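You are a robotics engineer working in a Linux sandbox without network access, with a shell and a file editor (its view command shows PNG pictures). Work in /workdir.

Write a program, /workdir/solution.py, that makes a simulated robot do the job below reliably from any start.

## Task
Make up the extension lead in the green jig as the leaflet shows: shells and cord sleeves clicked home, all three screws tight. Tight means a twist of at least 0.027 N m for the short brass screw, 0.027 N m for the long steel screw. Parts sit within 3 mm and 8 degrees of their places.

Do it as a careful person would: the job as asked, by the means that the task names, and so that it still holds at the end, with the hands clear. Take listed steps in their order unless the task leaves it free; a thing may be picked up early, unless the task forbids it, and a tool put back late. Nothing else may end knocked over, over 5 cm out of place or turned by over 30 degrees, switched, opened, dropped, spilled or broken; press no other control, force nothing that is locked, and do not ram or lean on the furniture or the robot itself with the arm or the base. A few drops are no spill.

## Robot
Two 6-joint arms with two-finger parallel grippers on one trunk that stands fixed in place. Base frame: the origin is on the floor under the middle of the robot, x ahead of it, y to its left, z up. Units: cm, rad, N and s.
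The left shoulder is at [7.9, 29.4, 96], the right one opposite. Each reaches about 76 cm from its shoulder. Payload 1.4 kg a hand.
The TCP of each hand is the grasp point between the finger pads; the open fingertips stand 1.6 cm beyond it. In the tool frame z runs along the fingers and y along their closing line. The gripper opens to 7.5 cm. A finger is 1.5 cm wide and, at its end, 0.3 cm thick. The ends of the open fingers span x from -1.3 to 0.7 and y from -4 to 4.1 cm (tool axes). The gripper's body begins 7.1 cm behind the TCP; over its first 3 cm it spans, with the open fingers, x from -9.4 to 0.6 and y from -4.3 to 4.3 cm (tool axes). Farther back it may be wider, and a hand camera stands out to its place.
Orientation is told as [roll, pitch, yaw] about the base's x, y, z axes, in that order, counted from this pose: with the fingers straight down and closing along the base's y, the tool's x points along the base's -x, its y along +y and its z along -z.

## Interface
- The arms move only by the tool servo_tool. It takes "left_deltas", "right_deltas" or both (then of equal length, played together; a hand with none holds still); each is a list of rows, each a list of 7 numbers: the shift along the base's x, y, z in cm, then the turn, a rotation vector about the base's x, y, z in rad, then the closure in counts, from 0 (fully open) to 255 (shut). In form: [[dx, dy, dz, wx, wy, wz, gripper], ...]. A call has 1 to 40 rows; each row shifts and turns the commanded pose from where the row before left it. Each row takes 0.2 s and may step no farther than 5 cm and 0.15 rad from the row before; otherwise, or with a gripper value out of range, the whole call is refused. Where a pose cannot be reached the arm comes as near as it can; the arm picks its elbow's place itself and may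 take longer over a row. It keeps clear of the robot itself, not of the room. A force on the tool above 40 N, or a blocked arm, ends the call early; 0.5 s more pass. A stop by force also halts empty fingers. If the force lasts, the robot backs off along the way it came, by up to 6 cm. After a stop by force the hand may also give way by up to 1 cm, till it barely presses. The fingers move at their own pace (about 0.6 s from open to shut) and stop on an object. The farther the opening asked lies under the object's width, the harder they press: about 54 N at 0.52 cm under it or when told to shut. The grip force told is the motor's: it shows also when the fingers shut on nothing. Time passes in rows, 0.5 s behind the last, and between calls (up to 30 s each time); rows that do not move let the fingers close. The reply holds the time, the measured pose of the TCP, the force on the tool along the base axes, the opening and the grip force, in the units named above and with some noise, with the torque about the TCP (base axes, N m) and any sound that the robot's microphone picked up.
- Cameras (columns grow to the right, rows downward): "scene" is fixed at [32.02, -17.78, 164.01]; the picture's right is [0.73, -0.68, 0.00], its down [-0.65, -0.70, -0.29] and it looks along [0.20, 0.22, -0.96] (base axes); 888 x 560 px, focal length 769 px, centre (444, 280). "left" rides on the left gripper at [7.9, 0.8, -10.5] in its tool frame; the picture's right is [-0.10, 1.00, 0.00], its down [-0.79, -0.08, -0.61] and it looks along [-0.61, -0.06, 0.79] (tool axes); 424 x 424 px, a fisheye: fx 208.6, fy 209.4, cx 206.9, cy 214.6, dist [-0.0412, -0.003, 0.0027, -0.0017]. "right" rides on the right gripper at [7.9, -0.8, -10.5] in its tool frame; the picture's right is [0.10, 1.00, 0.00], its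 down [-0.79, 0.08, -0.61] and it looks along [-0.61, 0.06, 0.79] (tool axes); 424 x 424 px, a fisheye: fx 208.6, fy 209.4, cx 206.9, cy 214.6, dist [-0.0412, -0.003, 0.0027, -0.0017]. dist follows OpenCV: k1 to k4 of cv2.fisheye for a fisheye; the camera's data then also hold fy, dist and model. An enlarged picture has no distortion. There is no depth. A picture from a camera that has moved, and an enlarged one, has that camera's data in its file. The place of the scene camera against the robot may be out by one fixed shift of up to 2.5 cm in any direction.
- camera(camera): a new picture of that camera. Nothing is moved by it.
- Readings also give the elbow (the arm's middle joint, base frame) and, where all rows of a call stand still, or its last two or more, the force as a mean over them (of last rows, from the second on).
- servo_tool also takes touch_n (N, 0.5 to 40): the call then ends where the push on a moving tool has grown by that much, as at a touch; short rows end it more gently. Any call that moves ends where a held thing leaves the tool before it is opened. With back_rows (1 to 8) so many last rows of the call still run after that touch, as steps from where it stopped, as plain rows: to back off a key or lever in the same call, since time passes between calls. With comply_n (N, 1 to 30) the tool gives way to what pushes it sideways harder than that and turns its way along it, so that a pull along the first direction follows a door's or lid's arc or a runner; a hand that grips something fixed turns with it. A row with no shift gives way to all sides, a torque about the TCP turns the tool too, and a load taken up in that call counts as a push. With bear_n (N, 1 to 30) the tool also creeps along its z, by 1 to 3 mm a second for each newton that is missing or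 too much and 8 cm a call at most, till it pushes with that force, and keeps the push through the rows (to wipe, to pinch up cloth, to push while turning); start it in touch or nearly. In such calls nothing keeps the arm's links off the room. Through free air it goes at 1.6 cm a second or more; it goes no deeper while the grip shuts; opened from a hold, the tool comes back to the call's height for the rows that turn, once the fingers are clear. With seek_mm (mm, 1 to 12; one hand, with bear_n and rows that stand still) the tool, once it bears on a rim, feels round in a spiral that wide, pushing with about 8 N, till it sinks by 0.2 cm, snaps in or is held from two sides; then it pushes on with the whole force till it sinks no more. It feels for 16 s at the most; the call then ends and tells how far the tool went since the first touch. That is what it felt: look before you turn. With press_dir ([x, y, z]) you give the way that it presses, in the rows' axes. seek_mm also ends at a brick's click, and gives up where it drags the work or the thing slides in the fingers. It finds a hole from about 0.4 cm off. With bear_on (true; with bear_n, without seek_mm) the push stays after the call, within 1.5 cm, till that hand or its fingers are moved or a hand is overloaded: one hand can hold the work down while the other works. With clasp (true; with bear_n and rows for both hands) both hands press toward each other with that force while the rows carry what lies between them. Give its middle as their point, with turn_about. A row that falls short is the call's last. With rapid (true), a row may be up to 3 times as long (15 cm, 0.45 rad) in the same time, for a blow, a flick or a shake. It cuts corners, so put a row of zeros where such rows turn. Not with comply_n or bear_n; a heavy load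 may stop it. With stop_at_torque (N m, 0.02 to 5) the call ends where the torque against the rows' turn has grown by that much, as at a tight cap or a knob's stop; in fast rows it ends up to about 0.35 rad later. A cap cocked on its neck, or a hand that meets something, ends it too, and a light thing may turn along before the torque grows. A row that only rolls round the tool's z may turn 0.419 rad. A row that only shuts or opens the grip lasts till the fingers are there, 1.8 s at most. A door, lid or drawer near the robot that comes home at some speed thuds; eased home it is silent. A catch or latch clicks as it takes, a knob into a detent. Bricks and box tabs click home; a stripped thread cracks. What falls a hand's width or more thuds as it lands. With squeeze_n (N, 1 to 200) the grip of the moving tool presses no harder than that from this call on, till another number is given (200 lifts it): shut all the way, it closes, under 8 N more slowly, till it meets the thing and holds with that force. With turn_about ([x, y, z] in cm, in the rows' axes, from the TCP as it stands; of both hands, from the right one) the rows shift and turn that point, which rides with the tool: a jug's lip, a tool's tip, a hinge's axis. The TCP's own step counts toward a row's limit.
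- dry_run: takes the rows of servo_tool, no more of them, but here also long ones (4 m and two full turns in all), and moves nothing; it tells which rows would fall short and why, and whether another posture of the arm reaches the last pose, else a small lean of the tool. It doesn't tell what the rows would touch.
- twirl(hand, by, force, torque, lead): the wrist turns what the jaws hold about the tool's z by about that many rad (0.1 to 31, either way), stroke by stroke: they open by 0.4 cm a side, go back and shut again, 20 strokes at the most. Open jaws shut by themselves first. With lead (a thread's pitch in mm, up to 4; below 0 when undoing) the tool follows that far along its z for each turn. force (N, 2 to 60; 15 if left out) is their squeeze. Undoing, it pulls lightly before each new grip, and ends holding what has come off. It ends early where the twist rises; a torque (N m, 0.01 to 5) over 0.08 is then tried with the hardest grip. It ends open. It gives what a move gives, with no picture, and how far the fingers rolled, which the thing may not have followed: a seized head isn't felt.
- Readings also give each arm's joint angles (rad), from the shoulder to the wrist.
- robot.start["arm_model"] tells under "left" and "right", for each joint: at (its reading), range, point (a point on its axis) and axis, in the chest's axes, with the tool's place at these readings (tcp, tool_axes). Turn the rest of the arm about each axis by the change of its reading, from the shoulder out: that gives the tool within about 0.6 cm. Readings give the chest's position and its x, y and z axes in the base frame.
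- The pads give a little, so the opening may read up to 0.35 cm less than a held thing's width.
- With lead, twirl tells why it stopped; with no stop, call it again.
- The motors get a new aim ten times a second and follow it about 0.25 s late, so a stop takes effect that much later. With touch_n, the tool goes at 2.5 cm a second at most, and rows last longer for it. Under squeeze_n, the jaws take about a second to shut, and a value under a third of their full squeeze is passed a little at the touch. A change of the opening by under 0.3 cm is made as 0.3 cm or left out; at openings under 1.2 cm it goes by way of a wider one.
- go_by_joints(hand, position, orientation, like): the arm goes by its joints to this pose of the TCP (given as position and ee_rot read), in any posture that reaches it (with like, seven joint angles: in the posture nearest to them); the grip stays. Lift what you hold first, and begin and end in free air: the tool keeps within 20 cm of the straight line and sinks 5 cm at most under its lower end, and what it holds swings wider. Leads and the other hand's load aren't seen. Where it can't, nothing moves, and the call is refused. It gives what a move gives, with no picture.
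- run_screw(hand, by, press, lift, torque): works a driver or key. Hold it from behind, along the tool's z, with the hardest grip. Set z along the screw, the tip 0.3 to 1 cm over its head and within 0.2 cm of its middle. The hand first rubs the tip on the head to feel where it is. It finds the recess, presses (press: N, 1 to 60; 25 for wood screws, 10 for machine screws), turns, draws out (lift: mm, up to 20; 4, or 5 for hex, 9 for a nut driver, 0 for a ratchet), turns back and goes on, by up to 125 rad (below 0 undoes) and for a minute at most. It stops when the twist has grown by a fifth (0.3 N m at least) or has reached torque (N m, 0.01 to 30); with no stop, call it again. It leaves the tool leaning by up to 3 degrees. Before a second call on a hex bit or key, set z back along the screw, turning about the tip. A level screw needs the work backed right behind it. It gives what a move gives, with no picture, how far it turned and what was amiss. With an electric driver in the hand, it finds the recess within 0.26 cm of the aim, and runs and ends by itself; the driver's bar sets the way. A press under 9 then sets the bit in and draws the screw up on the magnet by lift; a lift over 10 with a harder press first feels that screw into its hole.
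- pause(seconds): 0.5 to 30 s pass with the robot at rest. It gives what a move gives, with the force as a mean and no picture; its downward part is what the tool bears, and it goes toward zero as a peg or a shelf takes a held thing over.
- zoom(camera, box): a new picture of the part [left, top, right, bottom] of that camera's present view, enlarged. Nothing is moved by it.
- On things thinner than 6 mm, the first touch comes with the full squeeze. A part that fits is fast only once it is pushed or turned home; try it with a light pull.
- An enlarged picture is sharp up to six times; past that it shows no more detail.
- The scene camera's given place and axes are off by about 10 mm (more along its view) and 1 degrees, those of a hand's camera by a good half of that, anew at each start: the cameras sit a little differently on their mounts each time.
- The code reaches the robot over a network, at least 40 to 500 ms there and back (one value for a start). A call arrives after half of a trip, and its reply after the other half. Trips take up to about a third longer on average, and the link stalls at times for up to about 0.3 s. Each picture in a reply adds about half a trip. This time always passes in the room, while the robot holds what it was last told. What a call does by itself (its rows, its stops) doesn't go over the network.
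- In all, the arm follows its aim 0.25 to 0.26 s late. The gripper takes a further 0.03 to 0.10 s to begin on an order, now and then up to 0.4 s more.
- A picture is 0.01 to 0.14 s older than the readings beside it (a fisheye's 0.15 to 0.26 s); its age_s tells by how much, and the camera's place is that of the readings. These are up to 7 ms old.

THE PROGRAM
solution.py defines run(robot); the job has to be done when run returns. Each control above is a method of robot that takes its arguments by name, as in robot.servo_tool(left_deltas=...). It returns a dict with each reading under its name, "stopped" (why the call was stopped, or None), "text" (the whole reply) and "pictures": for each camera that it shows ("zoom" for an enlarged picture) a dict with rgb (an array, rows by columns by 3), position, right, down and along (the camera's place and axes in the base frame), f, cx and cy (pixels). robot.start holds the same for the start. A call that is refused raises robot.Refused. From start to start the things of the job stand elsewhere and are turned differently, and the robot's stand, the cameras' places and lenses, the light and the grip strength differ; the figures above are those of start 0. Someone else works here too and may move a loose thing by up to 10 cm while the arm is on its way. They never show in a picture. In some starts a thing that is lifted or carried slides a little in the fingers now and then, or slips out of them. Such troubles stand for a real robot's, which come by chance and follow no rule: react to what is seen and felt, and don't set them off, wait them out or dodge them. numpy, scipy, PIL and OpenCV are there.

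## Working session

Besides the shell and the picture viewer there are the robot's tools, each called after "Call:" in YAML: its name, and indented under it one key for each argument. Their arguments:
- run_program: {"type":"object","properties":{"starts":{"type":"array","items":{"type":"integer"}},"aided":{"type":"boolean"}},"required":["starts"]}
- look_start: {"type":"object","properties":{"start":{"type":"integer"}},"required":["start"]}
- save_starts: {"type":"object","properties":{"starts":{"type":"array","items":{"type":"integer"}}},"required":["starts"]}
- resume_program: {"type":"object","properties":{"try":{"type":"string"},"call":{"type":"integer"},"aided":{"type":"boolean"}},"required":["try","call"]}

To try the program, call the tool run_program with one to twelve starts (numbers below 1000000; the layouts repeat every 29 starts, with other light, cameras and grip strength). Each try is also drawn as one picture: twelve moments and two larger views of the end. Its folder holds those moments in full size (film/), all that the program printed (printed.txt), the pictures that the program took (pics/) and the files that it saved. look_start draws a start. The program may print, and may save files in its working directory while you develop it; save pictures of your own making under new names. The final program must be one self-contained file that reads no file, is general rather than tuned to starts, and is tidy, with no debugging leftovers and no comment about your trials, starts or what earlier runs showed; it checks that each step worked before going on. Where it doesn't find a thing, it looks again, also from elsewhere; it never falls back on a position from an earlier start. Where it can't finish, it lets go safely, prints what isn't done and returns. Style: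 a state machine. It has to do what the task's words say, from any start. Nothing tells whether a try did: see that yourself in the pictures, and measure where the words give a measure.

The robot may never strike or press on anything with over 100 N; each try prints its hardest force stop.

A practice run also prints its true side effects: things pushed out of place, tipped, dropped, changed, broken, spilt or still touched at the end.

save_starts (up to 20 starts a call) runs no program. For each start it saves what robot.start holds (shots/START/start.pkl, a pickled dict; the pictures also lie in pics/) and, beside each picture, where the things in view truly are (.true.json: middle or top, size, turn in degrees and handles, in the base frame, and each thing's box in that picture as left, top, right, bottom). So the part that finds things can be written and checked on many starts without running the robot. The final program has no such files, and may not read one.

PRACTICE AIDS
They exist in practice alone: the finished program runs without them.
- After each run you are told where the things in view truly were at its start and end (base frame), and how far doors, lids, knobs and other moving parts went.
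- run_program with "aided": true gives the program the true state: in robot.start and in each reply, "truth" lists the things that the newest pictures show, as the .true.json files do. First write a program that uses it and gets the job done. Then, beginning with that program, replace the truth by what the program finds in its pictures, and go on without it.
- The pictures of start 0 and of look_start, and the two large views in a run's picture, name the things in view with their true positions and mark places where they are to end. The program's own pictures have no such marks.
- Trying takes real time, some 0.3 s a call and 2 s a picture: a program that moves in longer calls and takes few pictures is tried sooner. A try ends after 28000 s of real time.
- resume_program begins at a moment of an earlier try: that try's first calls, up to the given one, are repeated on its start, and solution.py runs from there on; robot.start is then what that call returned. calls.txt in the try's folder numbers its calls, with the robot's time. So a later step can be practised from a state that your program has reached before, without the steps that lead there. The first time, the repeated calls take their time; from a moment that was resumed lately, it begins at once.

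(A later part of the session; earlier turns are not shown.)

```bash
cd /workdir; cat src/handling.py
```

```text
from search import *

# ---------------------------------------------------------------- taking parts up and putting them down

HOVER, SQUEEZE, PUSHES = 2.2, 15, (6, 11, 15, 18, 21, 24, 27, 30)
PICK_DROPS = (0, 0.04, 0.08)


class Hold:
    """An arm with a grip on a part: the hand's pose, how far it stays too high, the opening to come and go with, the cost."""

    def __init__(self, arm, grip, T, drop, opening, cost):
        self.arm, self.grip, self.T, self.drop, self.opening, self.cost = arm, grip, T, drop, opening, cost


def fits(width, grip):
    """Whether fingers that have shut to that width can have the part between them."""
    return max(grip.width - 0.4, 0.35 * grip.width) < width < grip.width + 0.2 or grip.rough and width > 0.09


def sideways(T):
    return T[2, 2] > -0.39


def way_out(T):
    """Upward, but along the faces of the fingers; backward for a hand that comes from the side."""
    return -T[:3, 2] if sideways(T) else unit(UP - T[2, 1] * T[:3, 1])


def backed(T, distance):
    return shift(*distance * way_out(T)) @ T


def strain(arm, *poses):
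    """A cost for coming near the arm's limits at these poses; infinite beyond them."""
    cost = 0.0
    for T in poses:
        q = arm.joints_for(T)
        if slack(q) < 0.04 or q[2] < 0.56:
            return np.inf
        cost = max(cost, 0.4 / np.sin(min(q[2] - FORE_BEND, 1.5)) - 0.4 + 3 * max(0, 0.12 - slack(q)) + 4 * max(0, 0.75 - q[2]))
    return cost


class Handling(Finder):
    def hold(self, arm, part, P, grip, drops=(0,)):
        """The Hold for this grip on the part if it were at P (or so little above it), or None."""
        if grip.T[:3, 2] @ P[2, :3] > -0.4 or strain(arm, P @ grip.T, raised(P @ grip.T, HOVER)) == np.inf:
            return None
        things = self.obstacles(part)
        for drop in drops:
            T = raised(P @ grip.T, drop)
            if gap(arm.solids(T, grip.width), things, 0.1) < 0.05:
                continue
            beside = things + [Body(raised(P, drop), part.solid)]
            rooms = []
            for margin in (0.55, 0.35, 0.22):
                room = 0.25
                for height in (0.2, 0.9, 1.8):
                    room = room > 0.04 and gap(arm.solids(backed(T, height), grip.width + 2 * margin), beside, room)
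                if room > 0.04 and gap(arm.solids(T, grip.width + 2 * margin)[:2], beside, 0.1) > 0.02:
                    rooms.append((4 * max(0, 0.2 - room) + 0.55 - margin, margin))
                    if room >= 0.2:
                        break
            if rooms:
                cost, margin = min(rooms)
                return Hold(arm, grip, T, drop, grip.width + 2 * margin, cost + strain(arm, T, raised(T, HOVER)) + 1.5 * (drop - drops[0]))
        return None

    def unsettle(self, part):
        """Allow for a part having been knocked, or having slid between the fingers."""
        holder = next((arm for arm in self.arms.values() if arm.held is part), None)
        if holder is None:
            part.doubt((0.4, 0.4, 0.12, 0.03, 0.03, 0.15), pose(None, part.middle))
        else:
            part.doubt((0.3, 0.02, 0.3, 0.02, 0.2, 0.02), holder.T @ shift(0, 0, 1))
        if part.kind == "prong":
            part.doubt((0, 0, 0, 0.2, 0.05, 0), part.world @ shift(0, 0, 0.15))

    def outbid(self, part, shots):
        """Search widely round a part; if another pose suits the pictures clearly better, leave it there, in doubt."""
        T, cov, views = part.T, part.cov, [(shot, [part], self.screens) for _, shot in shots]
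        self.unsettle(part)
        bids = [(Fit(views, [part]).solve((1.6, 1.0)).evidence() + 4, T)]
        for order in (views, views[::-1])[:len(views)]:
            part.T = T
            fit = Fit(order, [part]).search(4)
            bids.append((fit.evidence() - 0.4 * fit.u @ fit.u, part.T))
        part.T = max(bids, key=lambda bid: bid[0])[1]
        if part.T is T:
            part.cov = cov
        return part.T is not T

    def sight(self, arms, part, radius=None, also=(), point=None, search=False):
        """Look from one or both hands at a part that should be about where it is known to be, and place it better."""
        point, radius = part.middle if point is None else point, radius or part.solid.radius + 1.5
        shots, before = [(arm, arm.picture(point, radius)) for arm in arms], (part.T, part.cov)
        held = any(arm.held is part for arm in self.arms.values())
        for attempt, search in enumerate((search, True)):
            fit = self.fit(shots, [part, *also], search)
            if attempt == 0 and fit.lengths(self.jig)[1] > 250 and fit.share(self.jig) < 0.28:
                fit.undo()
                self.find_jig(arms[-1])
                fit = self.fit(shots, [part, *also], search)
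            if len(shots) > 1 and fit.share(None, shots[1][1]) < 0.35:
                fit.undo()
                shots = shots[:1]
                fit = self.fit(shots, [part, *also], search)
            if part.solid.brass and self.outbid(part, shots):
                fit.start[0] = part.T
                fit = Fit(fit.views, fit.free, fit.start).adopt().solve((2.5, 1.6, 1.0))
                self.note("outbid", shots[0][0], fit)
            if fit.share() > 0.33 and fit.evidence(part) > (-1.5 if held else 8 if part.kind in ("prong", "rail") else 4):
                self.accept(fit)
                return fit
            fit.undo()
            self.unsettle(part)
        part.T, part.cov = before
        raise Lost("the %s is not where it was" % part.kind)

    def eyes(self, arm, part, P, T):
        """The hands that watch the part at P while this hand is at T."""
        points = apply(P, part.solid.outline[::len(part.solid.outline) // 40])
        return [arm] + [self.other(arm)] * self.post_spotter(arm, apply(P, part.solid.middle), T, points)

    def grasp(self, part, hold, squeeze):
        """Shut the fingers on a part; tells the hands that watch it, and by what motion the hand missed its grip."""
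        arm, grip = hold.arm, hold.grip
        arm.grip(hold.opening)
        self.go(arm, backed(part.world @ grip.T, HOVER))
        eyes = self.eyes(arm, part, part.world, part.world @ grip.T)
        arm.settle(backed(part.world @ grip.T, HOVER - 0.4), within=(0.25, 0.25, 0.3), angle=0.03)
        part.doubt((0.06, 0.06, 0.02, 0.01, 0.01, 0.02), pose(None, part.middle))
        self.sight(eyes, part)
        arm.settle(backed(part.world @ grip.T, 0.8), within=(0.1, 0.1, 0.15), angle=0.02)
        self.sight(eyes, part)
        T = raised(part.world @ grip.T, hold.drop)
        if slack(arm.joints_for(T)) < 0:
            raise Stuck("the %s lies out of reach" % part.kind)
        touches = gap(arm.solids(raised(T, -0.12), hold.opening), self.obstacles(part), 0.1) < 0.02
        if sideways(T):
            arm.settle(T, within=0.07, angle=0.025)
        else:
            arm.lower(raised(T, -0.15 * touches))
        off = twist(inv(part.world @ grip.T) @ arm.T)
        arm.grip(0, squeeze)
        self.note("shut", off, arm.width, grip.width, arm.grip_force)
        if not fits(arm.width, grip):
            arm.grip(hold.opening)
            arm.rise(HOVER, way=way_out(arm.T))
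            raise Lost("the fingers missed the %s" % part.kind)
        return eyes, off

    def pick(self, part, hold, squeeze=SQUEEZE, lift=3.0):
        arm, grip = hold.arm, hold.grip
        eyes, off = self.grasp(part, hold, squeeze)
        arm.take_over(part, grip, off, (0.07, 0.03, 0.07, 0.03, 0.03, 0.015))
        arm.rise(lift)
        if grip.width > 0.8:
            self.sight(eyes, part)

    def let_go(self, arm, opening, onto=None):
        part, arm.held = arm.held, None
        part.attach(onto)
        arm.grip(opening)
        arm.rise(HOVER, way=way_out(arm.T))
        part.doubt((0.1, 0.1, 0.15, 0.04, 0.04, 0.04), pose(None, part.middle), anew=True)

    def put(self, hold, onto, seat, mouth, tries=4):
        """Lower the held part onto its seat on another body; it begins to enter at the mouth's height above it."""
        arm = hold.arm
        part, drop = arm.held, hold.drop
        fiddly = part.kind in ("prong", "rail") and onto is not self.board

        def aim(height):
            return raised(onto.world @ seat, height) @ inv(part.T)

        def point():
            return apply(part.T, np.r_[part.solid.middle[:2], part.solid.low[2]])

        self.go(arm, aim(mouth + 1.2))
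        eyes = self.eyes(arm, part, raised(onto.world @ seat, mouth), aim(mouth))
        arm.settle(aim(mouth + 0.7), point(), within=(0.25, 0.25, 0.25), angle=0.03)
        self.sight(eyes, part, also=[onto])
        for _ in range(tries):
            if slack(arm.joints_for(aim(drop))) < 0 or gap(arm.solids(aim(drop + 0.3)), self.obstacles(), 0.1) < 0:
                raise Stuck("the %s has shifted between the fingers" % part.kind)
            arm.settle(aim(mouth + 0.2), point(), within=(0.06, 0.06, 0.1))
            self.sight(eyes, part, also=[onto])
            arm.settle(aim(mouth + 0.1), point(), within=(0.05, 0.05, 0.15))
            arm.set_on(aim(drop + (0 if fiddly else 0.1)), point())
            self.note("put", arm.miss(aim(drop), point()), arm.force)
            part.doubt((0.02, 0.01, 0.02, 0.01, 0.1 if fiddly else 0.04, 0.01), arm.T @ shift(0, 0, 1.4))
            if fiddly:
                self.sight(eyes, part, also=[onto])
                self.note("proud", part.proud(onto.world @ seat), twist(inv(onto.world @ seat) @ part.world))
            if part.proud(onto.world @ seat) < (mouth - 0.12 if fiddly else drop + 0.75):
                break
            arm.rise(0.6, point())
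            self.jog_jig()
        else:
            raise Stuck("the %s does not go in" % part.kind)
        self.let_go(arm, hold.opening, onto)
        self.jog_jig()
        part.T = seat
        self.sight(eyes, part, also=[onto])
        self.note("seat", part.kind, twist(inv(seat) @ part.T))

    def withdraw(self, arm):
        """Draw a hand back from the other hand, or up from whatever it is near."""
        other = self.other(arm)
        solids = arm.solids(arm.T, loaded=True)
        if arm.held is None and gap(solids, other.bodies + [other.held] * (other.held is not None), 1.5) < 1.5:
            arm.glide(shift(*-4.0 * arm.T[:3, 2]), step=0.4)
        elif gap(solids, self.obstacles(), 1.5) < 1.5:
            arm.rise(HOVER, way=way_out(arm.T) if arm.held is None else UP)
        self.make_room(arm)

    def fingertip(self, spot, turns, fits_at, pitches=WIDE[:5], opening=0.0):
        """The cost, and the arm, its pose and its fingertip's point, for touching a spot with both fingers shut, or with one."""
        def judge(item):
            cost, arm, T, point = item
            room = fits_at(arm, T)
            return room > 0.03 and (cost + 4 * (0.2 - room), (arm, T, point))

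        options = []
        for arm, yaw, pitch, side in product(self.arms.values(), turns, pitches, (1, -1) if opening else (0,)):
            R, point = rz(yaw) @ DOWN @ ry(pitch), pad_point(pitch, 0.03) + (0, side * (opening / 2 + 0.15), 0)
            T = pose(R, spot - R @ point)
            cost = strain(arm, T, raised(T, HOVER)) + 3 * (pitch - 0.1) ** 2
            if cost < np.inf:
                q = arm.joints_for(T)
                yielding = np.abs(jacobian(arm.side, q, apply(forward(arm.side, q), point))[2] / STIFFNESS).max()
                cost += 0.1 * np.abs(q - arm.q).sum() + max(0, 0.35 - slack(q)) + 5 * max(0, yielding - 0.6)
                options.append((cost, (cost, arm, T, point)))
        return cheapest(options, judge)

    def come_over(self, arm, T, point, part, under=None, opening=0.0):
        """Bring the fingers just over their pose T by a part, looking at it and at what is under it; tells T as it is then known."""
        anchor = under or part
        beside = apply(inv(anchor.world), apply(T, point))
        arm.grip(opening, SQUEEZE)
        self.go(arm, raised(T, 1.6))
        for height, within in ((1.2, 0.25), (0.6, 0.07)):
            arm.settle(raised(T, height), point, within=(within, within, 0.3), angle=0.03)
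            self.sight([arm], part, also=[under] if under else [])
            T = shift(*apply(anchor.world, beside) - apply(T, point)) @ T
        return T

    def press(self, part, seat, spot):
        """Press on a spot of a part that lies on its seat, harder and harder; tells whether it has clicked home and stayed."""
        things, P = self.obstacles(), part.parent.world @ seat
        turns = np.arctan2(P[1, 0], P[0, 0]) + np.radians(spot.turns)
        best = self.fingertip(np.r_[apply(P, spot.place)[:2], apply(part.world, spot.place)[2]], turns,
                              lambda arm, T: gap(arm.solids(raised(T, 0.25), spot.opening), things, 0.2), spot.pitches, spot.opening)[1]
        if best is None:
            return False
        (arm, T, point), before, led = best, part.T, np.zeros(6)
        T, heard = self.come_over(arm, T, point, part, part.parent, spot.opening), arm.clicks
        if np.linalg.norm((part.T - before)[:2, 3]) > 0.25:
            raise Lost("the %s has been moved" % part.kind)
        arm.lower(raised(T, -0.1), point, 0.1)
        for force in PUSHES:
            step, snapped = arm.give(-force * UP, point) - led, arm.clicks > heard
            stopped = arm.lead(step, 4, 2)
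            led = 0 * led if stopped else led + step
            self.note("press", force, arm.force, apply(arm.T, point))
            if stopped or snapped:
                break
        arm.lead(-led, 6)
        self.jog_jig()
        arm.rise(HOVER)
        if arm.clicks > heard:
            part.T = seat
            part.doubt((0.04, 0.04, 0.02, 0.008, 0.008, 0.01), anew=True)
            return True
        part.doubt((0.05, 0.05, 0.2, 0.04, 0.04, 0.02), pose(None, part.middle), anew=True)
        self.sight([arm], part, also=[part.parent])
        return False
```

```bash
cd /workdir; cat src/arm.py; cat rs.sh full.sh
```

```text
from hand import *

# ---------------------------------------------------------------- one arm

STIFFNESS = np.array([80.0, 80.0, 80.0, 11.0, 11.0, 11.0])
JOINT_OFFSET = np.radians([1.0, 1.0, 1.0, 2.0, 2.3, 3.0])
TOOL_OFFSET = np.array([0.15, 0.15, 0.15, 0.006, 0.006, 0.0])
JOINT_SLOP = np.radians([0.09, 0.07, 0.09, 0.14, 0.14, 0.18])
PARKED = np.array([0.0, 0.0, 1.9, 1.0, 0.0, 0.0])
FISHEYE_F, FISHEYE_K1 = 209.0, -0.043
UP = np.array([0, 0, 1.0])
HAND_BALLS = [(-TCP_OFFSET, 0, -13, 2.8), (-TCP_OFFSET, 0, -9, 4.0), (8.5, 0, -11.8, 1.2), (2.4, 0, -12, 1.2)]
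FINGER_BALLS = [(0, 0, 0.6), (-3, 0.7, -2.1), (-9, 2, -6.3), (-4.4, 2, -6), (0, 2, -6)]


class Stuck(Exception):
    """A step could not be done as it was meant."""


class Lost(Stuck):
    """A part is not where it was thought to be."""


class Crowded(Stuck):
    """The robot held one arm back from the other."""


class Askew(Stuck):
    """A tool has to be taken anew."""


class Grip:
    """The hand's pose on a part, the part's width there, how awkward the grip is, and whether the part may turn in it."""

    def __init__(self, T, width, cost=0.0, rough=False):
        self.T, self.width, self.cost, self.rough = T, width, cost, rough


def between(A, B, t):
    return pose(rot(t * rotvec(B[:3, :3] @ A[:3, :3].T)) @ A[:3, :3], A[:3, 3] + t * (B[:3, 3] - A[:3, 3]))


def raised(T, z):
    return shift(0, 0, z) @ T


def apart(balls, others):
    """The room between two arms, apart from that between their fingers."""
    room = np.linalg.norm(balls[0][:, None] - others[0], axis=2) - balls[1][:, None] - others[1]
    room[-10:, -10:] = np.inf
    return room.min()


class Arm:
    """Keeps the command, the readings and a filter's estimate of where the hand truly is.

    The filter's state is the place of the arm's base on the board, that of the hand on the wrist,
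    a fixed offset of each joint, and a slop of each joint that is forgotten as the arm moves.
    """

    def __init__(self, robot, side):
        self.robot, self.side = robot, side
        self.command = self.read = read_pose(side, robot.start)
        self.q = inverse(side, self.read)
        picture = robot.start["pictures"][side]
        self.told_mount = inv(self.read) @ camera_pose(picture)
        self.lens = (picture["f"], np.array([picture["cx"], picture["cy"]]))
        self.base, self.tool, self.errors = np.eye(4), np.eye(4), np.zeros(12)
        self.P = np.diag(np.r_[np.zeros(6), TOOL_OFFSET, JOINT_OFFSET, JOINT_SLOP] ** 2)
        self.hand = Body(self.read, palm(side))
        self.camera = Body(self.told_mount, None, self.hand)
        self.housing = Body(np.eye(4), CAMERA_HOUSING, self.camera)
        self.fingers = [Body(np.eye(4), FINGERS[sign], self.hand) for sign in (1, -1)]
        self.opening, self.squeeze, self.held, self.cast = OPEN, None, None, np.zeros(2)
        self.meant_grip, self.shut_width, self.clicks = None, 0.0, 0
        self.take(robot.start)

    @property
    def bodies(self):
        return [self.hand, self.housing] + self.fingers

    @property
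    def T(self):
        return self.hand.T

    @property
    def emptied(self):
        return self.held is not None and self.opening == 0 and self.width < 0.6 * self.shut_width + 0.02

    def present_grip(self):
        return Grip(inv(self.held.T), self.meant_grip.width)

    def take_over(self, part, grip, off, spread):
        """Count the part as held, with a grip that the hand missed by a small motion; shutting takes out some of that."""
        self.held, self.meant_grip, self.shut_width = part, grip, self.width
        part.parent, part.T = self.hand, inv(grip.T @ motion(off * (1, 0, 1, 0.5, 1, 0)))
        part.doubt(spread, self.T @ shift(0, 0, TIP_Z), anew=True)

    def solids(self, T, opening=None, loaded=False):
        """The hand's solids, and with it its load's, each with its pose if the hand is at T."""
        half = (self.width if opening is None else opening) / 2
        found = [(T @ shift(0, sign * half, 0), FINGERS[sign]) for sign in (1, -1)]
        found += [(T, self.hand.solid), (T @ self.camera.T, CAMERA_HOUSING)]
        return found + ([(T @ self.held.T, self.held.solid)] if loaded and self.held is not None else [])

    # ---- estimate

    def take(self, reply):
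        self.width, self.grip_force = reply[self.side + "_grip_width"], reply[self.side + "_grip_force"]
        force = reply.get(self.side + "_mean force", reply[self.side + "_ft_force"])
        self.force = self.base[:3, :3] @ force
        self.torque = self.base[:3, :3] @ reply[self.side + "_torque"]
        for body, sign in zip(self.fingers, (1, -1)):
            body.T = shift(0, sign * self.width / 2, 0)
        self.moved_to(read_pose(self.side, reply))

    def moved_to(self, read):
        q = inverse(self.side, read)
        step = np.abs(q - self.q)
        kept = np.r_[np.ones(18), np.exp(-step.max() / 0.25 - 0.15 * np.minimum(step / 0.004, 1))]
        self.errors[6:] *= kept[18:]
        self.P = self.P * np.outer(kept, kept) + np.diag(np.r_[np.zeros(18), JOINT_SLOP ** 2 * (1 - kept[18:] ** 2)])
        self.read, self.q = read, q
        self.predict()

    def predict(self):
        q = self.q + self.errors[:6] + self.errors[6:]
        T = forward(self.side, q) @ self.tool
        joints = adjoint(pose(T[:3, :3].T)) @ jacobian(self.side, q, T[:3, 3])
        self.rates = np.hstack([adjoint(inv(T)), np.eye(6), joints, joints])
        self.hand.T = self.predicted = self.base @ T
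        self.hand.cov = self.predicted_cov = self.rates @ self.P @ self.rates.T + 1e-9 * np.eye(6)

    def learn(self):
        """Take over into the filter what a fit has made of the hand's pose."""
        gain = self.P @ self.rates.T @ np.linalg.inv(self.predicted_cov)
        fitted = self.hand.T
        self.P = self.P - gain @ (self.predicted_cov - self.hand.cov) @ gain.T
        for _ in range(2):
            change = gain @ twist(inv(self.predicted) @ fitted)
            self.base, self.tool = self.base @ motion(change[:6]), self.tool @ motion(change[6:12])
            self.errors = self.errors + change[12:]
            self.predict()

    def loosen(self):
        """Allow for more slop in the joints, in a posture unlike those that the filter has learnt from."""
        self.P[18:, 18:] += np.diag(4 * JOINT_SLOP) ** 2
        self.predict()

    def move_fingers(self, change):
        """The fingers lie by this change (tool axes) from where the camera was thought to have them."""
        self.tool, self.camera.T = self.tool @ change, inv(change) @ self.camera.T
        self.predict()

    def joints_for(self, T):
        """The joint readings at which the hand would be at T; they are past a limit if it cannot be."""
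        q = inverse(self.side, inv(self.base) @ T @ inv(self.tool))
        return q if q[2] < Q_LOW[2] else q - self.errors[:6] - self.errors[6:]

    def pose_at(self, q):
        return self.base @ forward(self.side, q + self.errors[:6] + self.errors[6:]) @ self.tool

    # ---- pictures

    def picture(self, point, radius):
        """An enlarged picture of a ball of that radius round the point."""
        p = apply(inv(self.camera.world), point)
        off = np.arctan2(np.hypot(p[0], p[1]), p[2])
        f, centre = self.lens
        middle = centre + f * off * (1 + FISHEYE_K1 * off ** 2) * p[:2] / max(np.hypot(p[0], p[1]), 1e-6)
        half = int(np.clip(f * np.arctan(radius / np.linalg.norm(p)), 35, 150))
        u, v = (int(c) for c in np.clip(middle, 25 + half, 399 - half))
        picture = self.robot.zoom(camera=self.side, box=[u - half, v - half, u + half, v + half])["pictures"]["zoom"]
        self.moved_to(camera_pose(picture) @ inv(self.told_mount))
        lens = Body(np.eye(4), None, self.camera).doubt((0.01, 0.01, 0.005 * np.linalg.norm(p), 0.001, 0.001, 0.001))
        return Shot(picture, lens, self.cast)

    def balls(self, q, opening=None):
        """Middles (robot's frame) and radii of balls round the arm; the last ten are round the fingers."""
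        T, points, axes = chain(self.side, q)
        half = (self.width if opening is None else opening) / 2
        tool = np.array(HAND_BALLS + [(x, sign * (y + half), z, 1.0) for sign in (1, -1) for x, y, z in FINGER_BALLS])
        links = [np.linspace(points[1], points[2], 6, endpoint=False), np.linspace(points[2], points[3], 7)]
        middles = links + [points[4] + np.outer((0, 3.4, 6.8), axes[4]), apply(T, tool[:, :3])]
        return np.vstack(middles), np.r_[[5.0] * 7, [4.6] * 5, 5.0, [3.9] * 3, tool[:, 3]]

    # ---- motion

    def row(self, T):
        """The row that takes the command to T, as nearly as its rounded numbers can."""
        step = np.round(T[:3, 3] - self.command[:3, 3], 2)
        turn = np.round(rotvec(T[:3, :3] @ self.command[:3, :3].T), 3)
        self.command = pose(rot(turn) @ self.command[:3, :3], self.command[:3, 3] + step)
        return [float(v) for v in (*step, *turn, 255 * (1 - self.opening / OPEN))]

    def send(self, commands, **options):
        """Play commanded poses (base frame), one a row; None stands still. Tells why it was stopped, if it was."""
        if self.squeeze is not None:
            options["squeeze_n"], self.squeeze = self.squeeze, None
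        for k in range(0, len(commands), 40):
            rows = [self.row(self.command if T is None else T) for T in commands[k:k + 40]]
            self.reply = self.robot.servo_tool(**{self.side + "_deltas": rows}, **options)
            self.take(self.reply)
            heard = " ".join(line for line in self.reply["text"].splitlines() if line.startswith("heard"))
            self.clicks += heard.count("snap") + heard.count("click") - heard.count("pop")
            crowded = "meet the other arm" in self.reply["text"]
            if self.reply["stopped"] or crowded:
                self.command = self.read
            if self.emptied:
                raise Lost("the %s has slipped out" % self.held.kind)
            if crowded:
                raise Crowded("the arms are in each other's way")
            if self.reply["stopped"]:
                return self.reply["stopped"]
        return None

    def follow(self, postures, speed=1.0):
        """Go through joint postures, easing in and out."""
        lag = twist(inv(self.read) @ self.command)
        if np.linalg.norm(lag[:3]) > 1.6 or np.linalg.norm(lag[3:]) > 0.045:
            self.command = self.read
        knots = np.array([inverse(self.side, self.command), *postures])
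        fine = np.vstack([np.linspace(a, b, 12, endpoint=False) for a, b in zip(knots[:-1], knots[1:])] + [knots[-1:]])
        poses = [forward(self.side, q) for q in fine]
        steps = [twist(inv(A) @ B) for A, B in zip(poses[:-1], poses[1:])]
        elbow = np.abs(np.diff(fine[:, 2])) / np.clip(0.2 * (fine[1:, 2] - FORE_BEND), 0.03, 0.16)
        cost = np.r_[0, np.cumsum([max(np.linalg.norm(s[:3]) / 2.6, np.linalg.norm(s[3:]) / 0.105, e, 1e-6) for s, e in zip(steps, elbow)])]
        count = int(cost[-1] / speed) + 4
        pace = np.minimum(np.minimum(np.arange(count) + 1, count - np.arange(count)), 3)
        times = np.cumsum(pace) / pace.sum() * cost[-1]
        path = np.array([np.interp(times, cost, column) for column in fine.T]).T
        return self.send([forward(self.side, q) for q in path] + [None] * 2)

    def glide(self, change, step=0.25, rest=1, **options):
        """Move the command in a straight line by a change of pose told on the board."""
        end = forward(self.side, inverse(self.side, inv(self.base) @ change @ self.base @ self.command))
        s = twist(inv(self.command) @ end)
        count = int(max(np.linalg.norm(s[:3]) / step, np.linalg.norm(s[3:]) / min(0.1, step / 8))) + 1
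        return self.send([between(self.command, end, (k + 1) / count) for k in range(count)] + [None] * rest, **options)

    def miss(self, T, point):
        """How far the hand's point (tool axes) and its turn are from where the pose T has them."""
        return apply(T, point) - apply(self.T, point), rotvec(T[:3, :3] @ self.T[:3, :3].T)

    def nudge(self, offset, turn=(0, 0, 0), point=(0, 0, TIP_Z), **options):
        pivot = apply(self.T, point)
        return self.glide(pose(rot(turn), pivot + offset) @ pose(None, -pivot), **options)

    def settle(self, T, point=(0, 0, TIP_Z), within=(0.04, 0.04, 0.08), angle=0.012, tries=8):
        """Correct by the readings till the point is that near (board axes) to where T has it."""
        lag = (self.command - self.read)[:3, 3]
        for k in range(tries + 1):
            offset, turn = self.miss(T, point)
            if (np.abs(offset) < within).all() and np.linalg.norm(turn) < angle:
                return True
            if np.linalg.norm((self.command - self.read)[:3, 3] - lag) > 3:
                raise Stuck("the %s hand is held up" % self.side)
            if k < tries:
                gain = 0.9 if np.linalg.norm(offset) > 0.25 else 0.65
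                self.nudge(gain * offset, 0.7 * turn, point, step=0.3)
        return False

    def lower(self, T, point=(0, 0, TIP_Z), within=0.07, step=0.3):
        """Go down to T in short steps, keeping the point over its place; tells how far the command went on after a touch."""
        idle = 0.0
        for _ in range(20 + int(-5 * self.miss(T, point)[0][2])):
            offset, turn = self.miss(T, point)
            if offset[2] > -0.06 or idle > 1.3:
                break
            sink = min(0.03 - offset[2] + 0.5 * idle, step) * np.clip(2.2 - np.linalg.norm(offset[:2]) / within, 0.15, 1)
            self.nudge(np.r_[0.65 * offset[:2], -sink], 0.6 * turn, point, step=0.2)
            idle = max(0, idle + sink - 2 * max(self.miss(T, point)[0][2] - offset[2], 0))
        return idle

    def set_on(self, T, point=(0, 0, TIP_Z), within=0.07):
        """Go down to T or to a touch, and take the load off the hand there."""
        idle = self.lower(T, point, within)
        if idle > 0.3:
            self.nudge(idle * UP, step=0.5)

    def rise(self, height, point=(0, 0, TIP_Z), way=UP):
        """Go straight up, or another way, till the readings show about that distance gained."""
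        T = shift(*height * way) @ self.T
        for _ in range(5):
            offset, _ = self.miss(T, point)
            if offset @ way < 0.3:
                break
            self.nudge(0.6 * offset + (0.4 * offset @ way + 0.5) * way, point=point, step=0.4)

    def roll(self, angle, step=0.14, rest=1, **options):
        """Turn the last joint alone."""
        return self.lead(np.array([0, 0, 0, 0, 0, angle]), int(abs(angle) / step) + 1, rest, **options)

    def grip(self, opening, squeeze=None):
        self.opening, self.squeeze = float(np.clip(opening, 0, OPEN)), squeeze
        self.send([None] * 2)

    def give(self, force, point):
        """By how much each soft joint has to be led on for the hand's point to press with that force (board axes)."""
        J = jacobian(self.side, self.q, apply(self.read, point))[:3]
        return J.T @ (self.base[:3, :3].T @ force) / 100 / STIFFNESS

    def lead(self, change, count=8, rest=1, **options):
        """Move the command evenly by a change of the joint angles."""
        start = inverse(self.side, self.command)
        path = [forward(self.side, start + change * (k + 1) / count) for k in range(count)]
        return self.send(path + [None] * rest, **options)
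#!/bin/bash
# rs.sh run cp [extra python] : solution.py that resumes a checkpoint
cat > /workdir/solution.py <<X
import sys; sys.path.insert(0,'/workdir')
from exp import *
def run(robot):
    cell=resume(robot,'$1','$2')
    $3
    go(cell)
X
#!/bin/bash
# full.sh [extra python] : solution.py for whole runs with dev hooks
cat > /workdir/solution.py <<X
import sys; sys.path.insert(0,'/workdir')
from exp import *
def run(robot):
    DUMP[0]=False
    $1
    go(Job(Proxy(robot)))
X
```

```bash
cd /workdir; cat src/driving.py; cat exp.py; cat lg.sh sum.sh
```

```text
from detect import *

# ---------------------------------------------------------------- the screwdriver

SWING, PITCH, THREAD_TURNS, MOST_STROKES = 1.95, 0.05, 6, 40
BLADE_PRESS, SLIDE_PRESS, SLIDE_PUSH, FIRM_TWIST, JIG_DRAG = 4.0, 2.5, 3.5, 0.16, 5.0
EASY_ELBOW, EASY_LEAN, FAIR_LEAN, MOST_LEAN, MOST_DRAG = 0.8, 0.025, 0.065, 0.155, 4.5
SCREW_PLACES = np.array([(x, BLOCK_Y, 3.7) for x in BLOCK_SCREWS] + [(PLUG_X + PLUG_SCREW, PLUG_Y, 3.0)])
BLADE_GUESSES = np.radians([0, 0, 10, -10, -10, 10, 0, 0, 22, -22, -22, 22, 60, 60, -60, -60, 40, -40, -40, 40, 90, 90])


def slot_angle(shots, head, screens):
    """The direction on the board along which the pictures of a screw's head are most even."""
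    x, y = np.mgrid[-0.2:0.2:27j, -0.2:0.2:27j].reshape(2, -1)
    disc = np.c_[x, y, 0 * x][np.hypot(x, y) < 0.2]
    angles, scores = np.radians(np.arange(0, 180, 2)), np.zeros(90)
    for shot in shots:
        points = disc[shot.shows(head + disc, screens)]
        if len(points) > len(disc) / 3:
            grey, plane = shot.sample(shot.project(head + points)[None])[0].mean(1), points + UP
            grey = grey - plane @ np.linalg.lstsq(plane, grey, rcond=None)[0]
            for k, angle in enumerate(angles):
                lanes = np.round((points @ (-np.sin(angle), np.cos(angle), 0) + 0.21) / 0.03).astype(int)
                scores[k] += (np.bincount(lanes, grey) ** 2 / (np.bincount(lanes) + 2)).sum() / (grey @ grey + 4 * len(grey))
    return angles[np.argmax(sum(np.roll(scores, k) * (3 - abs(k)) for k in range(-2, 3)))]


class Driving(Detecting):
    def driver_hold(self, P, grips):
        """The left hand's Hold on the screwdriver standing at P, by the best of these grips; or None."""
        arm, things = self.arms["left"], [b for b in self.obstacles() if b.solid is not SOLIDS["screwdriver"]]

        def judge(item):
            cost, grip = item
            room = min(gap(arm.solids(T, 4.0), things, 1) for T in (P @ grip.T, backed(P @ grip.T, HOVER)))
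            return room > 0.2 and (cost + 1 - room, Hold(arm, grip, P @ grip.T, 0.1, 4.0, cost))

        costs = [grip.cost + strain(arm, P @ grip.T, raised(P @ grip.T, 6), backed(P @ grip.T, HOVER)) for grip in grips]
        return cheapest([(cost, (cost, grip)) for cost, grip in zip(costs, grips)], judge)[1]

    def fetch_driver(self, driver):
        """Take the screwdriver with the left hand, by two flats of its six-sided handle if it can be."""
        hold = self.driver_hold(driver.world, [Grip(S @ FETCHING_GRIP.T, FETCHING_GRIP.width, 2.0 * (k % 6 > 0)) for k, S in enumerate(spins(36))])
        if hold is None:
            raise Stuck("the fingers cannot get at the screwdriver")
        self.pick(driver, hold, 25, 6.0)

    def pass_driver(self, giver):
        """Pass the screwdriver between the fetching hand and the working hand."""
        give, take = (FETCHING_GRIP, WORKING_GRIP) if giver.side == "left" else (WORKING_GRIP, FETCHING_GRIP)
        for turn in (0, 0.2, -0.2):
            grip = Grip(giver.meant_grip.T @ inv(give.T) @ pose(rz(np.pi + turn)) @ take.T, take.width)
            meeting = self.meeting(giver.held, giver, giver.present_grip(), grip, 0.2)
            if meeting is not None:
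                return self.hand_over(giver, meeting, 200 if take is WORKING_GRIP else 25)
        raise Stuck("the screwdriver cannot be passed as it is held")

    def stow_driver(self):
        """Stand the screwdriver, which the left hand holds, in its holder, turned as it was if it can be."""
        home, held = HOMES["screwdriver"], self.arms["left"].meant_grip
        hold = self.driver_hold(home, [Grip(S @ held.T, held.width, 3 * np.linalg.norm(twist(S))) for S in spins(36)])
        if hold is None:
            raise Stuck("the screwdriver's holder is out of reach")
        self.put(hold, self.board, hold.T @ inv(held.T), DRIVER_STAND[2] + 0.25, 12)

    def toward_shoulder(self, point):
        return unit((apply(self.arms["right"].base, (6, -30, 0)) - point) * (1, 1, 0))

    def drag_jig(self, way):
        """Take the jig by two of its pins and slide it that way over the board."""
        def judge(pair):
            hold = self.hold(pair[0], self.jig, self.jig.world, pair[1], (0, 0.1, 0.2))
            return hold and (pair[1].cost + hold.cost + strain(pair[0], shift(*way) @ hold.T), hold)

        pairs = product(self.arms.values(), GRIPS["jig"])
        hold = cheapest([(grip.cost + reach(arm, self.jig.world, grip), (arm, grip)) for arm, grip in pairs], judge)[1]
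        if hold is None:
            raise Stuck("the fingers cannot get at the jig")
        arm, (eyes, _) = hold.arm, self.grasp(self.jig, hold, 200)
        start, led = arm.T, arm.give(JIG_DRAG * unit(way), (0, 0, TIP_Z))
        try:
            arm.lead(led, 5)
            for share in np.linspace(0, 1, int(np.linalg.norm(way)) + 2)[1:]:
                arm.settle(shift(*share * way) @ start, within=(0.25, 0.25, 0.5), angle=0.05, tries=2)
            arm.lead(-led, 5)
        finally:
            moved = (arm.T - start)[:3, 3] * (1, 1, 0)
            self.jig.T, self.dragged = shift(*moved) @ self.jig.T, self.dragged + moved
            self.jog_jig(0.3)
            arm.grip(hold.opening + 0.6)
        arm.rise(HOVER + 1)
        self.sight(eyes, self.jig, search=True)
        if np.linalg.norm(moved - way) > 1.5:
            raise Stuck("the jig does not slide")

    def drag_needed(self):
        """The shift of the jig that brings the screws' places within easy reach of the working arm; None if they are in reach."""
        points = apply(self.jig.world, SCREW_PLACES)
        if np.linalg.norm(self.dragged) > 1.5 or all(self.lean_for(point) <= FAIR_LEAN for point in points):
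            return None
        ways = np.outer(np.arange(2.0, MOST_DRAG + 0.1, 0.25), self.toward_shoulder(self.jig.middle))
        return next((way for way in ways if all(self.lean_for(point + way) <= EASY_LEAN for point in points)), ways[-1])

    def over_screw(self, point, lean):
        """The working hand's posture with the blade at the point, leaning toward the shoulder."""
        T = pose(rot(lean * np.cross(UP, self.toward_shoulder(point))), point) @ WORKING_GRIP.T
        return np.r_[self.arms["right"].joints_for(T)[:5], SWING]

    def lean_for(self, point):
        """The least lean at which the working arm is easy over the point; infinite if there is none."""
        return next((lean for lean in np.arange(0, 0.3, 0.01) if self.over_screw(point + UP, lean)[2] > EASY_ELBOW), np.inf)

    def blade_over(self, point, axis):
        """The working hand's pose with the blade at the point and the roll axis in that direction."""
        arm = self.arms["right"]
        return pose(rot(np.cross(arm.T[:3, 2], axis)), point) @ pose(None, -arm.held.world[:3, 3]) @ arm.T

    def hover_blade(self, eyes, screw, axis, roll):
        """Hold the blade over the screw at that roll and see it anew, for it creeps in the grip; tells the slot's angle."""
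        arm, head = self.arms["right"], screw.world[:3, 3]
        arm.roll(roll - arm.q[5], stop_at_torque=0.1)
        arm.settle(self.blade_over(head + 0.6 * UP, axis), arm.held.T[:3, 3], within=(0.15, 0.15, 0.2), angle=0.025)
        for spread, search in ((0.008, False), (0.025, True)):
            arm.held.doubt((0.01, 0.005, 0.02, 0.001, spread, 0), arm.T @ shift(-TCP_OFFSET, 0, -7))
            fit = self.sight(eyes, arm.held, 4, [screw.parent], head + 2 * UP, search)
            if fit.share(arm.held) > 0.5:
                break
        if np.hypot(*arm.held.T[:2, 3] + (TCP_OFFSET, 0)) > 1.0:
            raise Askew("the screwdriver sits askew in the grip")
        return slot_angle([view[0] for view in fit.views], screw.world[:3, 3], [arm.held] + arm.fingers)

    def land_blade(self, point, axis, press):
        """Set the blade on a point and bear on it; tells by how much the joints are led on."""
        arm = self.arms["right"]
        tip = arm.held.T[:3, 3]
        arm.settle(self.blade_over(point + 0.25 * UP, axis), tip, within=(0.06, 0.06, 0.15), angle=0.025, tries=5)
        arm.lower(self.blade_over(point - 0.08 * UP, axis), tip, 0.05, 0.2)
        led = arm.give(-press * UP, tip)
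        arm.lead(led, 4, 1)
        return led

    def slide_in(self, point, axis, way):
        """Set the blade beside the slot and slide it across, so that it drops in; tells by how much the joints are led on."""
        arm = self.arms["right"]
        led = self.land_blade(point - 0.14 * way, axis, SLIDE_PRESS)
        push, more = (arm.give(force, arm.held.T[:3, 3]) for force in (SLIDE_PUSH * way, -2 * UP))
        arm.lead(push, 12)
        arm.lead(more - push, 5)
        return led + more

    def stands_firm(self):
        """Turn on in short steps; tells whether the screw withstands a firm twist of the blade."""
        arm = self.arms["right"]
        felt = 0
        for _ in range(12):
            arm.roll(-0.013, rest=3)
            self.note("twist", arm.q[5], arm.torque[2])
            felt = felt + 1 if arm.torque[2] > FIRM_TWIST else 0
            if felt == 2:
                break
        arm.roll(0.035)
        return felt == 2

    def turn_screw(self, screw, led, angle, pace):
        """Turn the blade that bears on the screw, and lift it off; tells whether the screw stood firm."""
        arm, firm = self.arms["right"], False
        before = arm.q[5]
        stopped = angle > 0 and arm.roll(-min(angle, before + SWING), pace, stop_at_torque=0.1)
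        turns = screw.turns + (before - arm.q[5]) / (2 * np.pi)
        screw.T, screw.turns = raised(screw.T, PITCH * (min(screw.turns, THREAD_TURNS) - min(turns, THREAD_TURNS))), turns
        self.note("stroke", turns, arm.q[5], arm.held.world[:3, 3] - screw.world[:3, 3], arm.held.T[:2, 3] + (TCP_OFFSET, 0), arm.width)
        if stopped:
            arm.lead(led, 4, 1)
            firm = self.stands_firm()
        arm.lead(-led, 3, 0)
        arm.rise(0.8, arm.held.T[:3, 3])
        self.jog_jig(0.05)
        return firm

    def tighten(self, screw):
        """Run the screw down by the blade's friction, stroke by stroke; where it stays, find the slot and twist it tight."""
        arm, point = self.arms["right"], screw.world[:3, 3]
        q = self.over_screw(point + 1.2 * UP, min(self.lean_for(point), MOST_LEAN))
        if slack(q) < 0:
            raise Stuck("the %s is out of reach" % screw.kind)
        self.go(arm, arm.pose_at(q))
        sweep = [arm.pose_at(np.r_[q[:5], roll]) for roll in np.linspace(-SWING, SWING, 9)]
        eyes, axis = [self.other(arm)] * self.post_spotter(arm, point, sweep[-1], sweep=sweep) + [arm], sweep[-1][:3, 2]
        self.sight(eyes[::-1], arm.held, 8, [screw.parent], point + 4 * UP, search=True)
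        last, tries, roll = None, 0, SWING
        for _ in range(MOST_STROKES):
            slot = self.hover_blade(eyes, screw, axis, roll)
            stays, last = last is not None and abs(wrap(slot - last, np.pi)) < 0.35, slot
            self.note("slot", np.degrees(slot), stays)
            if stays and screw.turns > THREAD_TURNS - 1:
                blade = np.arctan2(*arm.held.world[1::-1, 0]) + BLADE_GUESSES[tries % len(BLADE_GUESSES)]
                roll, tries = 0.2 + wrap(arm.q[5] + slot - blade - 0.2, np.pi), tries + 1
                if abs(roll - arm.q[5]) > 0.5:
                    self.hover_blade(eyes, screw, axis, roll)
                else:
                    arm.roll(roll - arm.q[5])
                led = self.slide_in(screw.world[:3, 3], axis, rz(slot) @ (0, (-1) ** tries, 0))
                firm = self.turn_screw(screw, led, 0.7, 0.04)
            else:
                led, roll = self.land_blade(screw.world[:3, 3], axis, BLADE_PRESS), SWING
                centred = np.linalg.norm((arm.held.world - screw.world)[:2, 3]) < 0.25
                firm = self.turn_screw(screw, led, 2 * SWING * centred, 0.07 if stays or screw.turns > THREAD_TURNS - 1.5 else 0.14)
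            if firm and screw.turns > THREAD_TURNS - 1.5:
                return
        raise Stuck("the %s does not come tight" % screw.kind)
from dev import *
TOP=Job
Grip.rough=False
def resume(robot,run,name):
    cell=load(robot,glob.glob('/workdir/runs/*'+run+'*')[-1]+'/cp_%s.pkl'%name)
    for k,v in dict(berth=BERTH,dragged=np.zeros(3),heard=cell.clicks,jammed=False,grip=None,failed=None,jig_home=None,stowed=True,false_leads=[],unregistered=[],unlearnt=[],unsurveyed=[],overview=[]).items(): cell.__dict__.setdefault(k,v)
    for a in cell.arms.values():
        if 'cast' not in a.__dict__: a.cast=a.wood-(0.16,0.32)
    if not isinstance(getattr(cell,'last_seen',0),dict): cell.last_seen={}
    for p in cell.parts: p.__dict__.setdefault('turns',0.); p.__dict__.setdefault('snaps',0)
    if getattr(cell,'part',None) is not None and cell.todo and cell.state.name=='ROUTE': cell.route=Route(cell,cell.part,cell.goal())
    return cell
def truth(name):
    t=getattr(ROB[0],'last_truth',[]); t=t if isinstance(t,list) else t.get('things',[])
    return [x for x in t if name in x.get('name','')]
def views(cell,arm,point,radius,n=3,dist=15,free=(),rays=None):
    rays=rays or []; point=np.array(point,float)
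    for k in range(n):
        c,T=cell.vantage(arm,point,dist,rays)
        if T is None: break
        cell.go(arm,T); rays.append(unit(point-arm.camera.world[:3,3])); cell.look(arm,point,radius,free)
        for b in free: log(short(b),tw(b.T),np.sqrt(np.diag(b.cov)))
def gdesc(h): 
    T=h.T; return '%s tilt=%s x=%s open=%.2f cost=%.2f gT=%s w=%.2f drop=%.2f'%(h.arm.side,np.degrees(np.arcsin(T[2,:2])).round(0),T[:2,0].round(1),h.opening,h.cost,h.grip.T[:3,3].round(2),h.grip.width,h.drop)
_pick,_put=Handling.pick,Handling.put
def pick(s,part,hold,*a,**k): log('PICK',gdesc(hold),tw(part.world)); return _pick(s,part,hold,*a,**k)
def put(s,hold,onto,seat,*a,**k): log('PUT',gdesc(hold),tw(seat)); return _put(s,hold,onto,seat,*a,**k)
Handling.pick,Handling.put=pick,put
def truelog(cell):
    if cell.state.name in('CHECK','NEXT') and (cell.part is not None) and cell.part.kind!='screwdriver':
        J=truth('board'); 
        if not J: return
        Jx,Jy=J[0]['centre'][0],J[0]['centre'][1]+3; key=cell.part.kind.split(); key=key[0]+' cord' if 'sleeve' in key else cell.part.kind
        o=[np.array([-(t['centre'][1]-Jy),t['centre'][0]-Jx,t['centre'][2]-73,(t.get('yaw',0)+270)%360-180,t.get('tilt',0)]) for t in truth(key) if 'centre' in t]
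        if o: log('TRUE',min(o,key=lambda v:np.linalg.norm(v[:3]-cell.part.middle)),'est',cell.part.middle.round(2))
HOOK[0]=truelog
def go(cell):
    import dev; dev.T0=time.time()
    try: cell.run()
    except Enough: log('ENOUGH')
    except Exception:
        import traceback; log('CRASH',traceback.format_exc())
#!/bin/bash
# lg.sh run [from-call] [to-call] : short view of a log
f=$(ls -d /workdir/runs/*$1* | tail -1)/log.txt
awk -v a=${2:-0} -v b=${3:-999999} '{n=substr($1,2)+0} n>=a && n<=b' $f | grep -E "${P:-==|PICK|PUT|trouble|check|TRUE|SOUND|STOP|shut|taken|put }" | grep -vE '== (CHECK|ROUTE|SEAT|PICK)' | sed -E 's/ +/ /g; s/\[ /[/g; s/ [0-9]+s\]/]/' | cut -c1-${W:-150}
#!/bin/bash
# sum.sh run : one block per start
for d in /workdir/runs/$1_*; do
echo "## $(basename $d): $(grep '==' $d/log.txt | tail -1 | cut -c1-80) | $(tail -1 $d/printed.txt | cut -c1-${W:-70})"
grep -E 'trouble|CRASH|thud|crack|Error' $d/log.txt | sed -E 's/ [0-9]+s\]/]/; s/ trouble the//; s/ is not where it was/ lost/' | cut -c1-70 | head -${N:-10} | tr '\n' ';'; echo; done
```

```bash
cd /workdir; ./lg.sh 080_start59 800 900 | cut -c1-220 | head -120
```

```text
[803] put (array([-0.02 , 0.029, 0.021]), array([-0.001, 0.001, 0.003])) [-0.401 1.201 -0.086]
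[810] TRUE [-0. -3.6 2.2 -4. 0. ] est [-0.01 -3.56 2.21]
[810] check rail [0.06 -0.006 0.069 0.032 -0.003 -0.001] 0.085
[810] == NEXT black sleeve real 2360 cpu 372
[810] TRUE [-0. -3.6 2.2 -4. 0. ] est [-0.01 -3.56 2.21]
[810] PICK right tilt=[12. 0.] x=[-1. 0.] open=1.98 cost=0.04 gT=[1.35 0. 1.49] w=0.88 drop=0.00 [14.8 -2.6 1.05 0. 0. 0. ]
[827] shut [-0.028 -0.075 0.006 0.001 0. -0.001] 0.81 0.88 36.7
[831] PUT right tilt=[12. -1.] x=[-1. 0.1] open=1.98 cost=0.04 gT=[1.35 0. 1.49] w=0.88 drop=0.10 [5.02 0. 0.86 0. 0. 0. ]
[846] put (array([0.066, 0.067, -0.101]), array([0. , -0.001, -0.002])) [0.295 -0.415 1.196]
[851] TRUE [5.2 -4.7 2.5 4. 6. ] est [5.22 -4.55 2.47]
[851] check black sleeve [-0.054 0.11 0.193 0.065 0.051 0.12 ] 0.223
[851] == PRESS black sleeve real 2479 cpu 385
```

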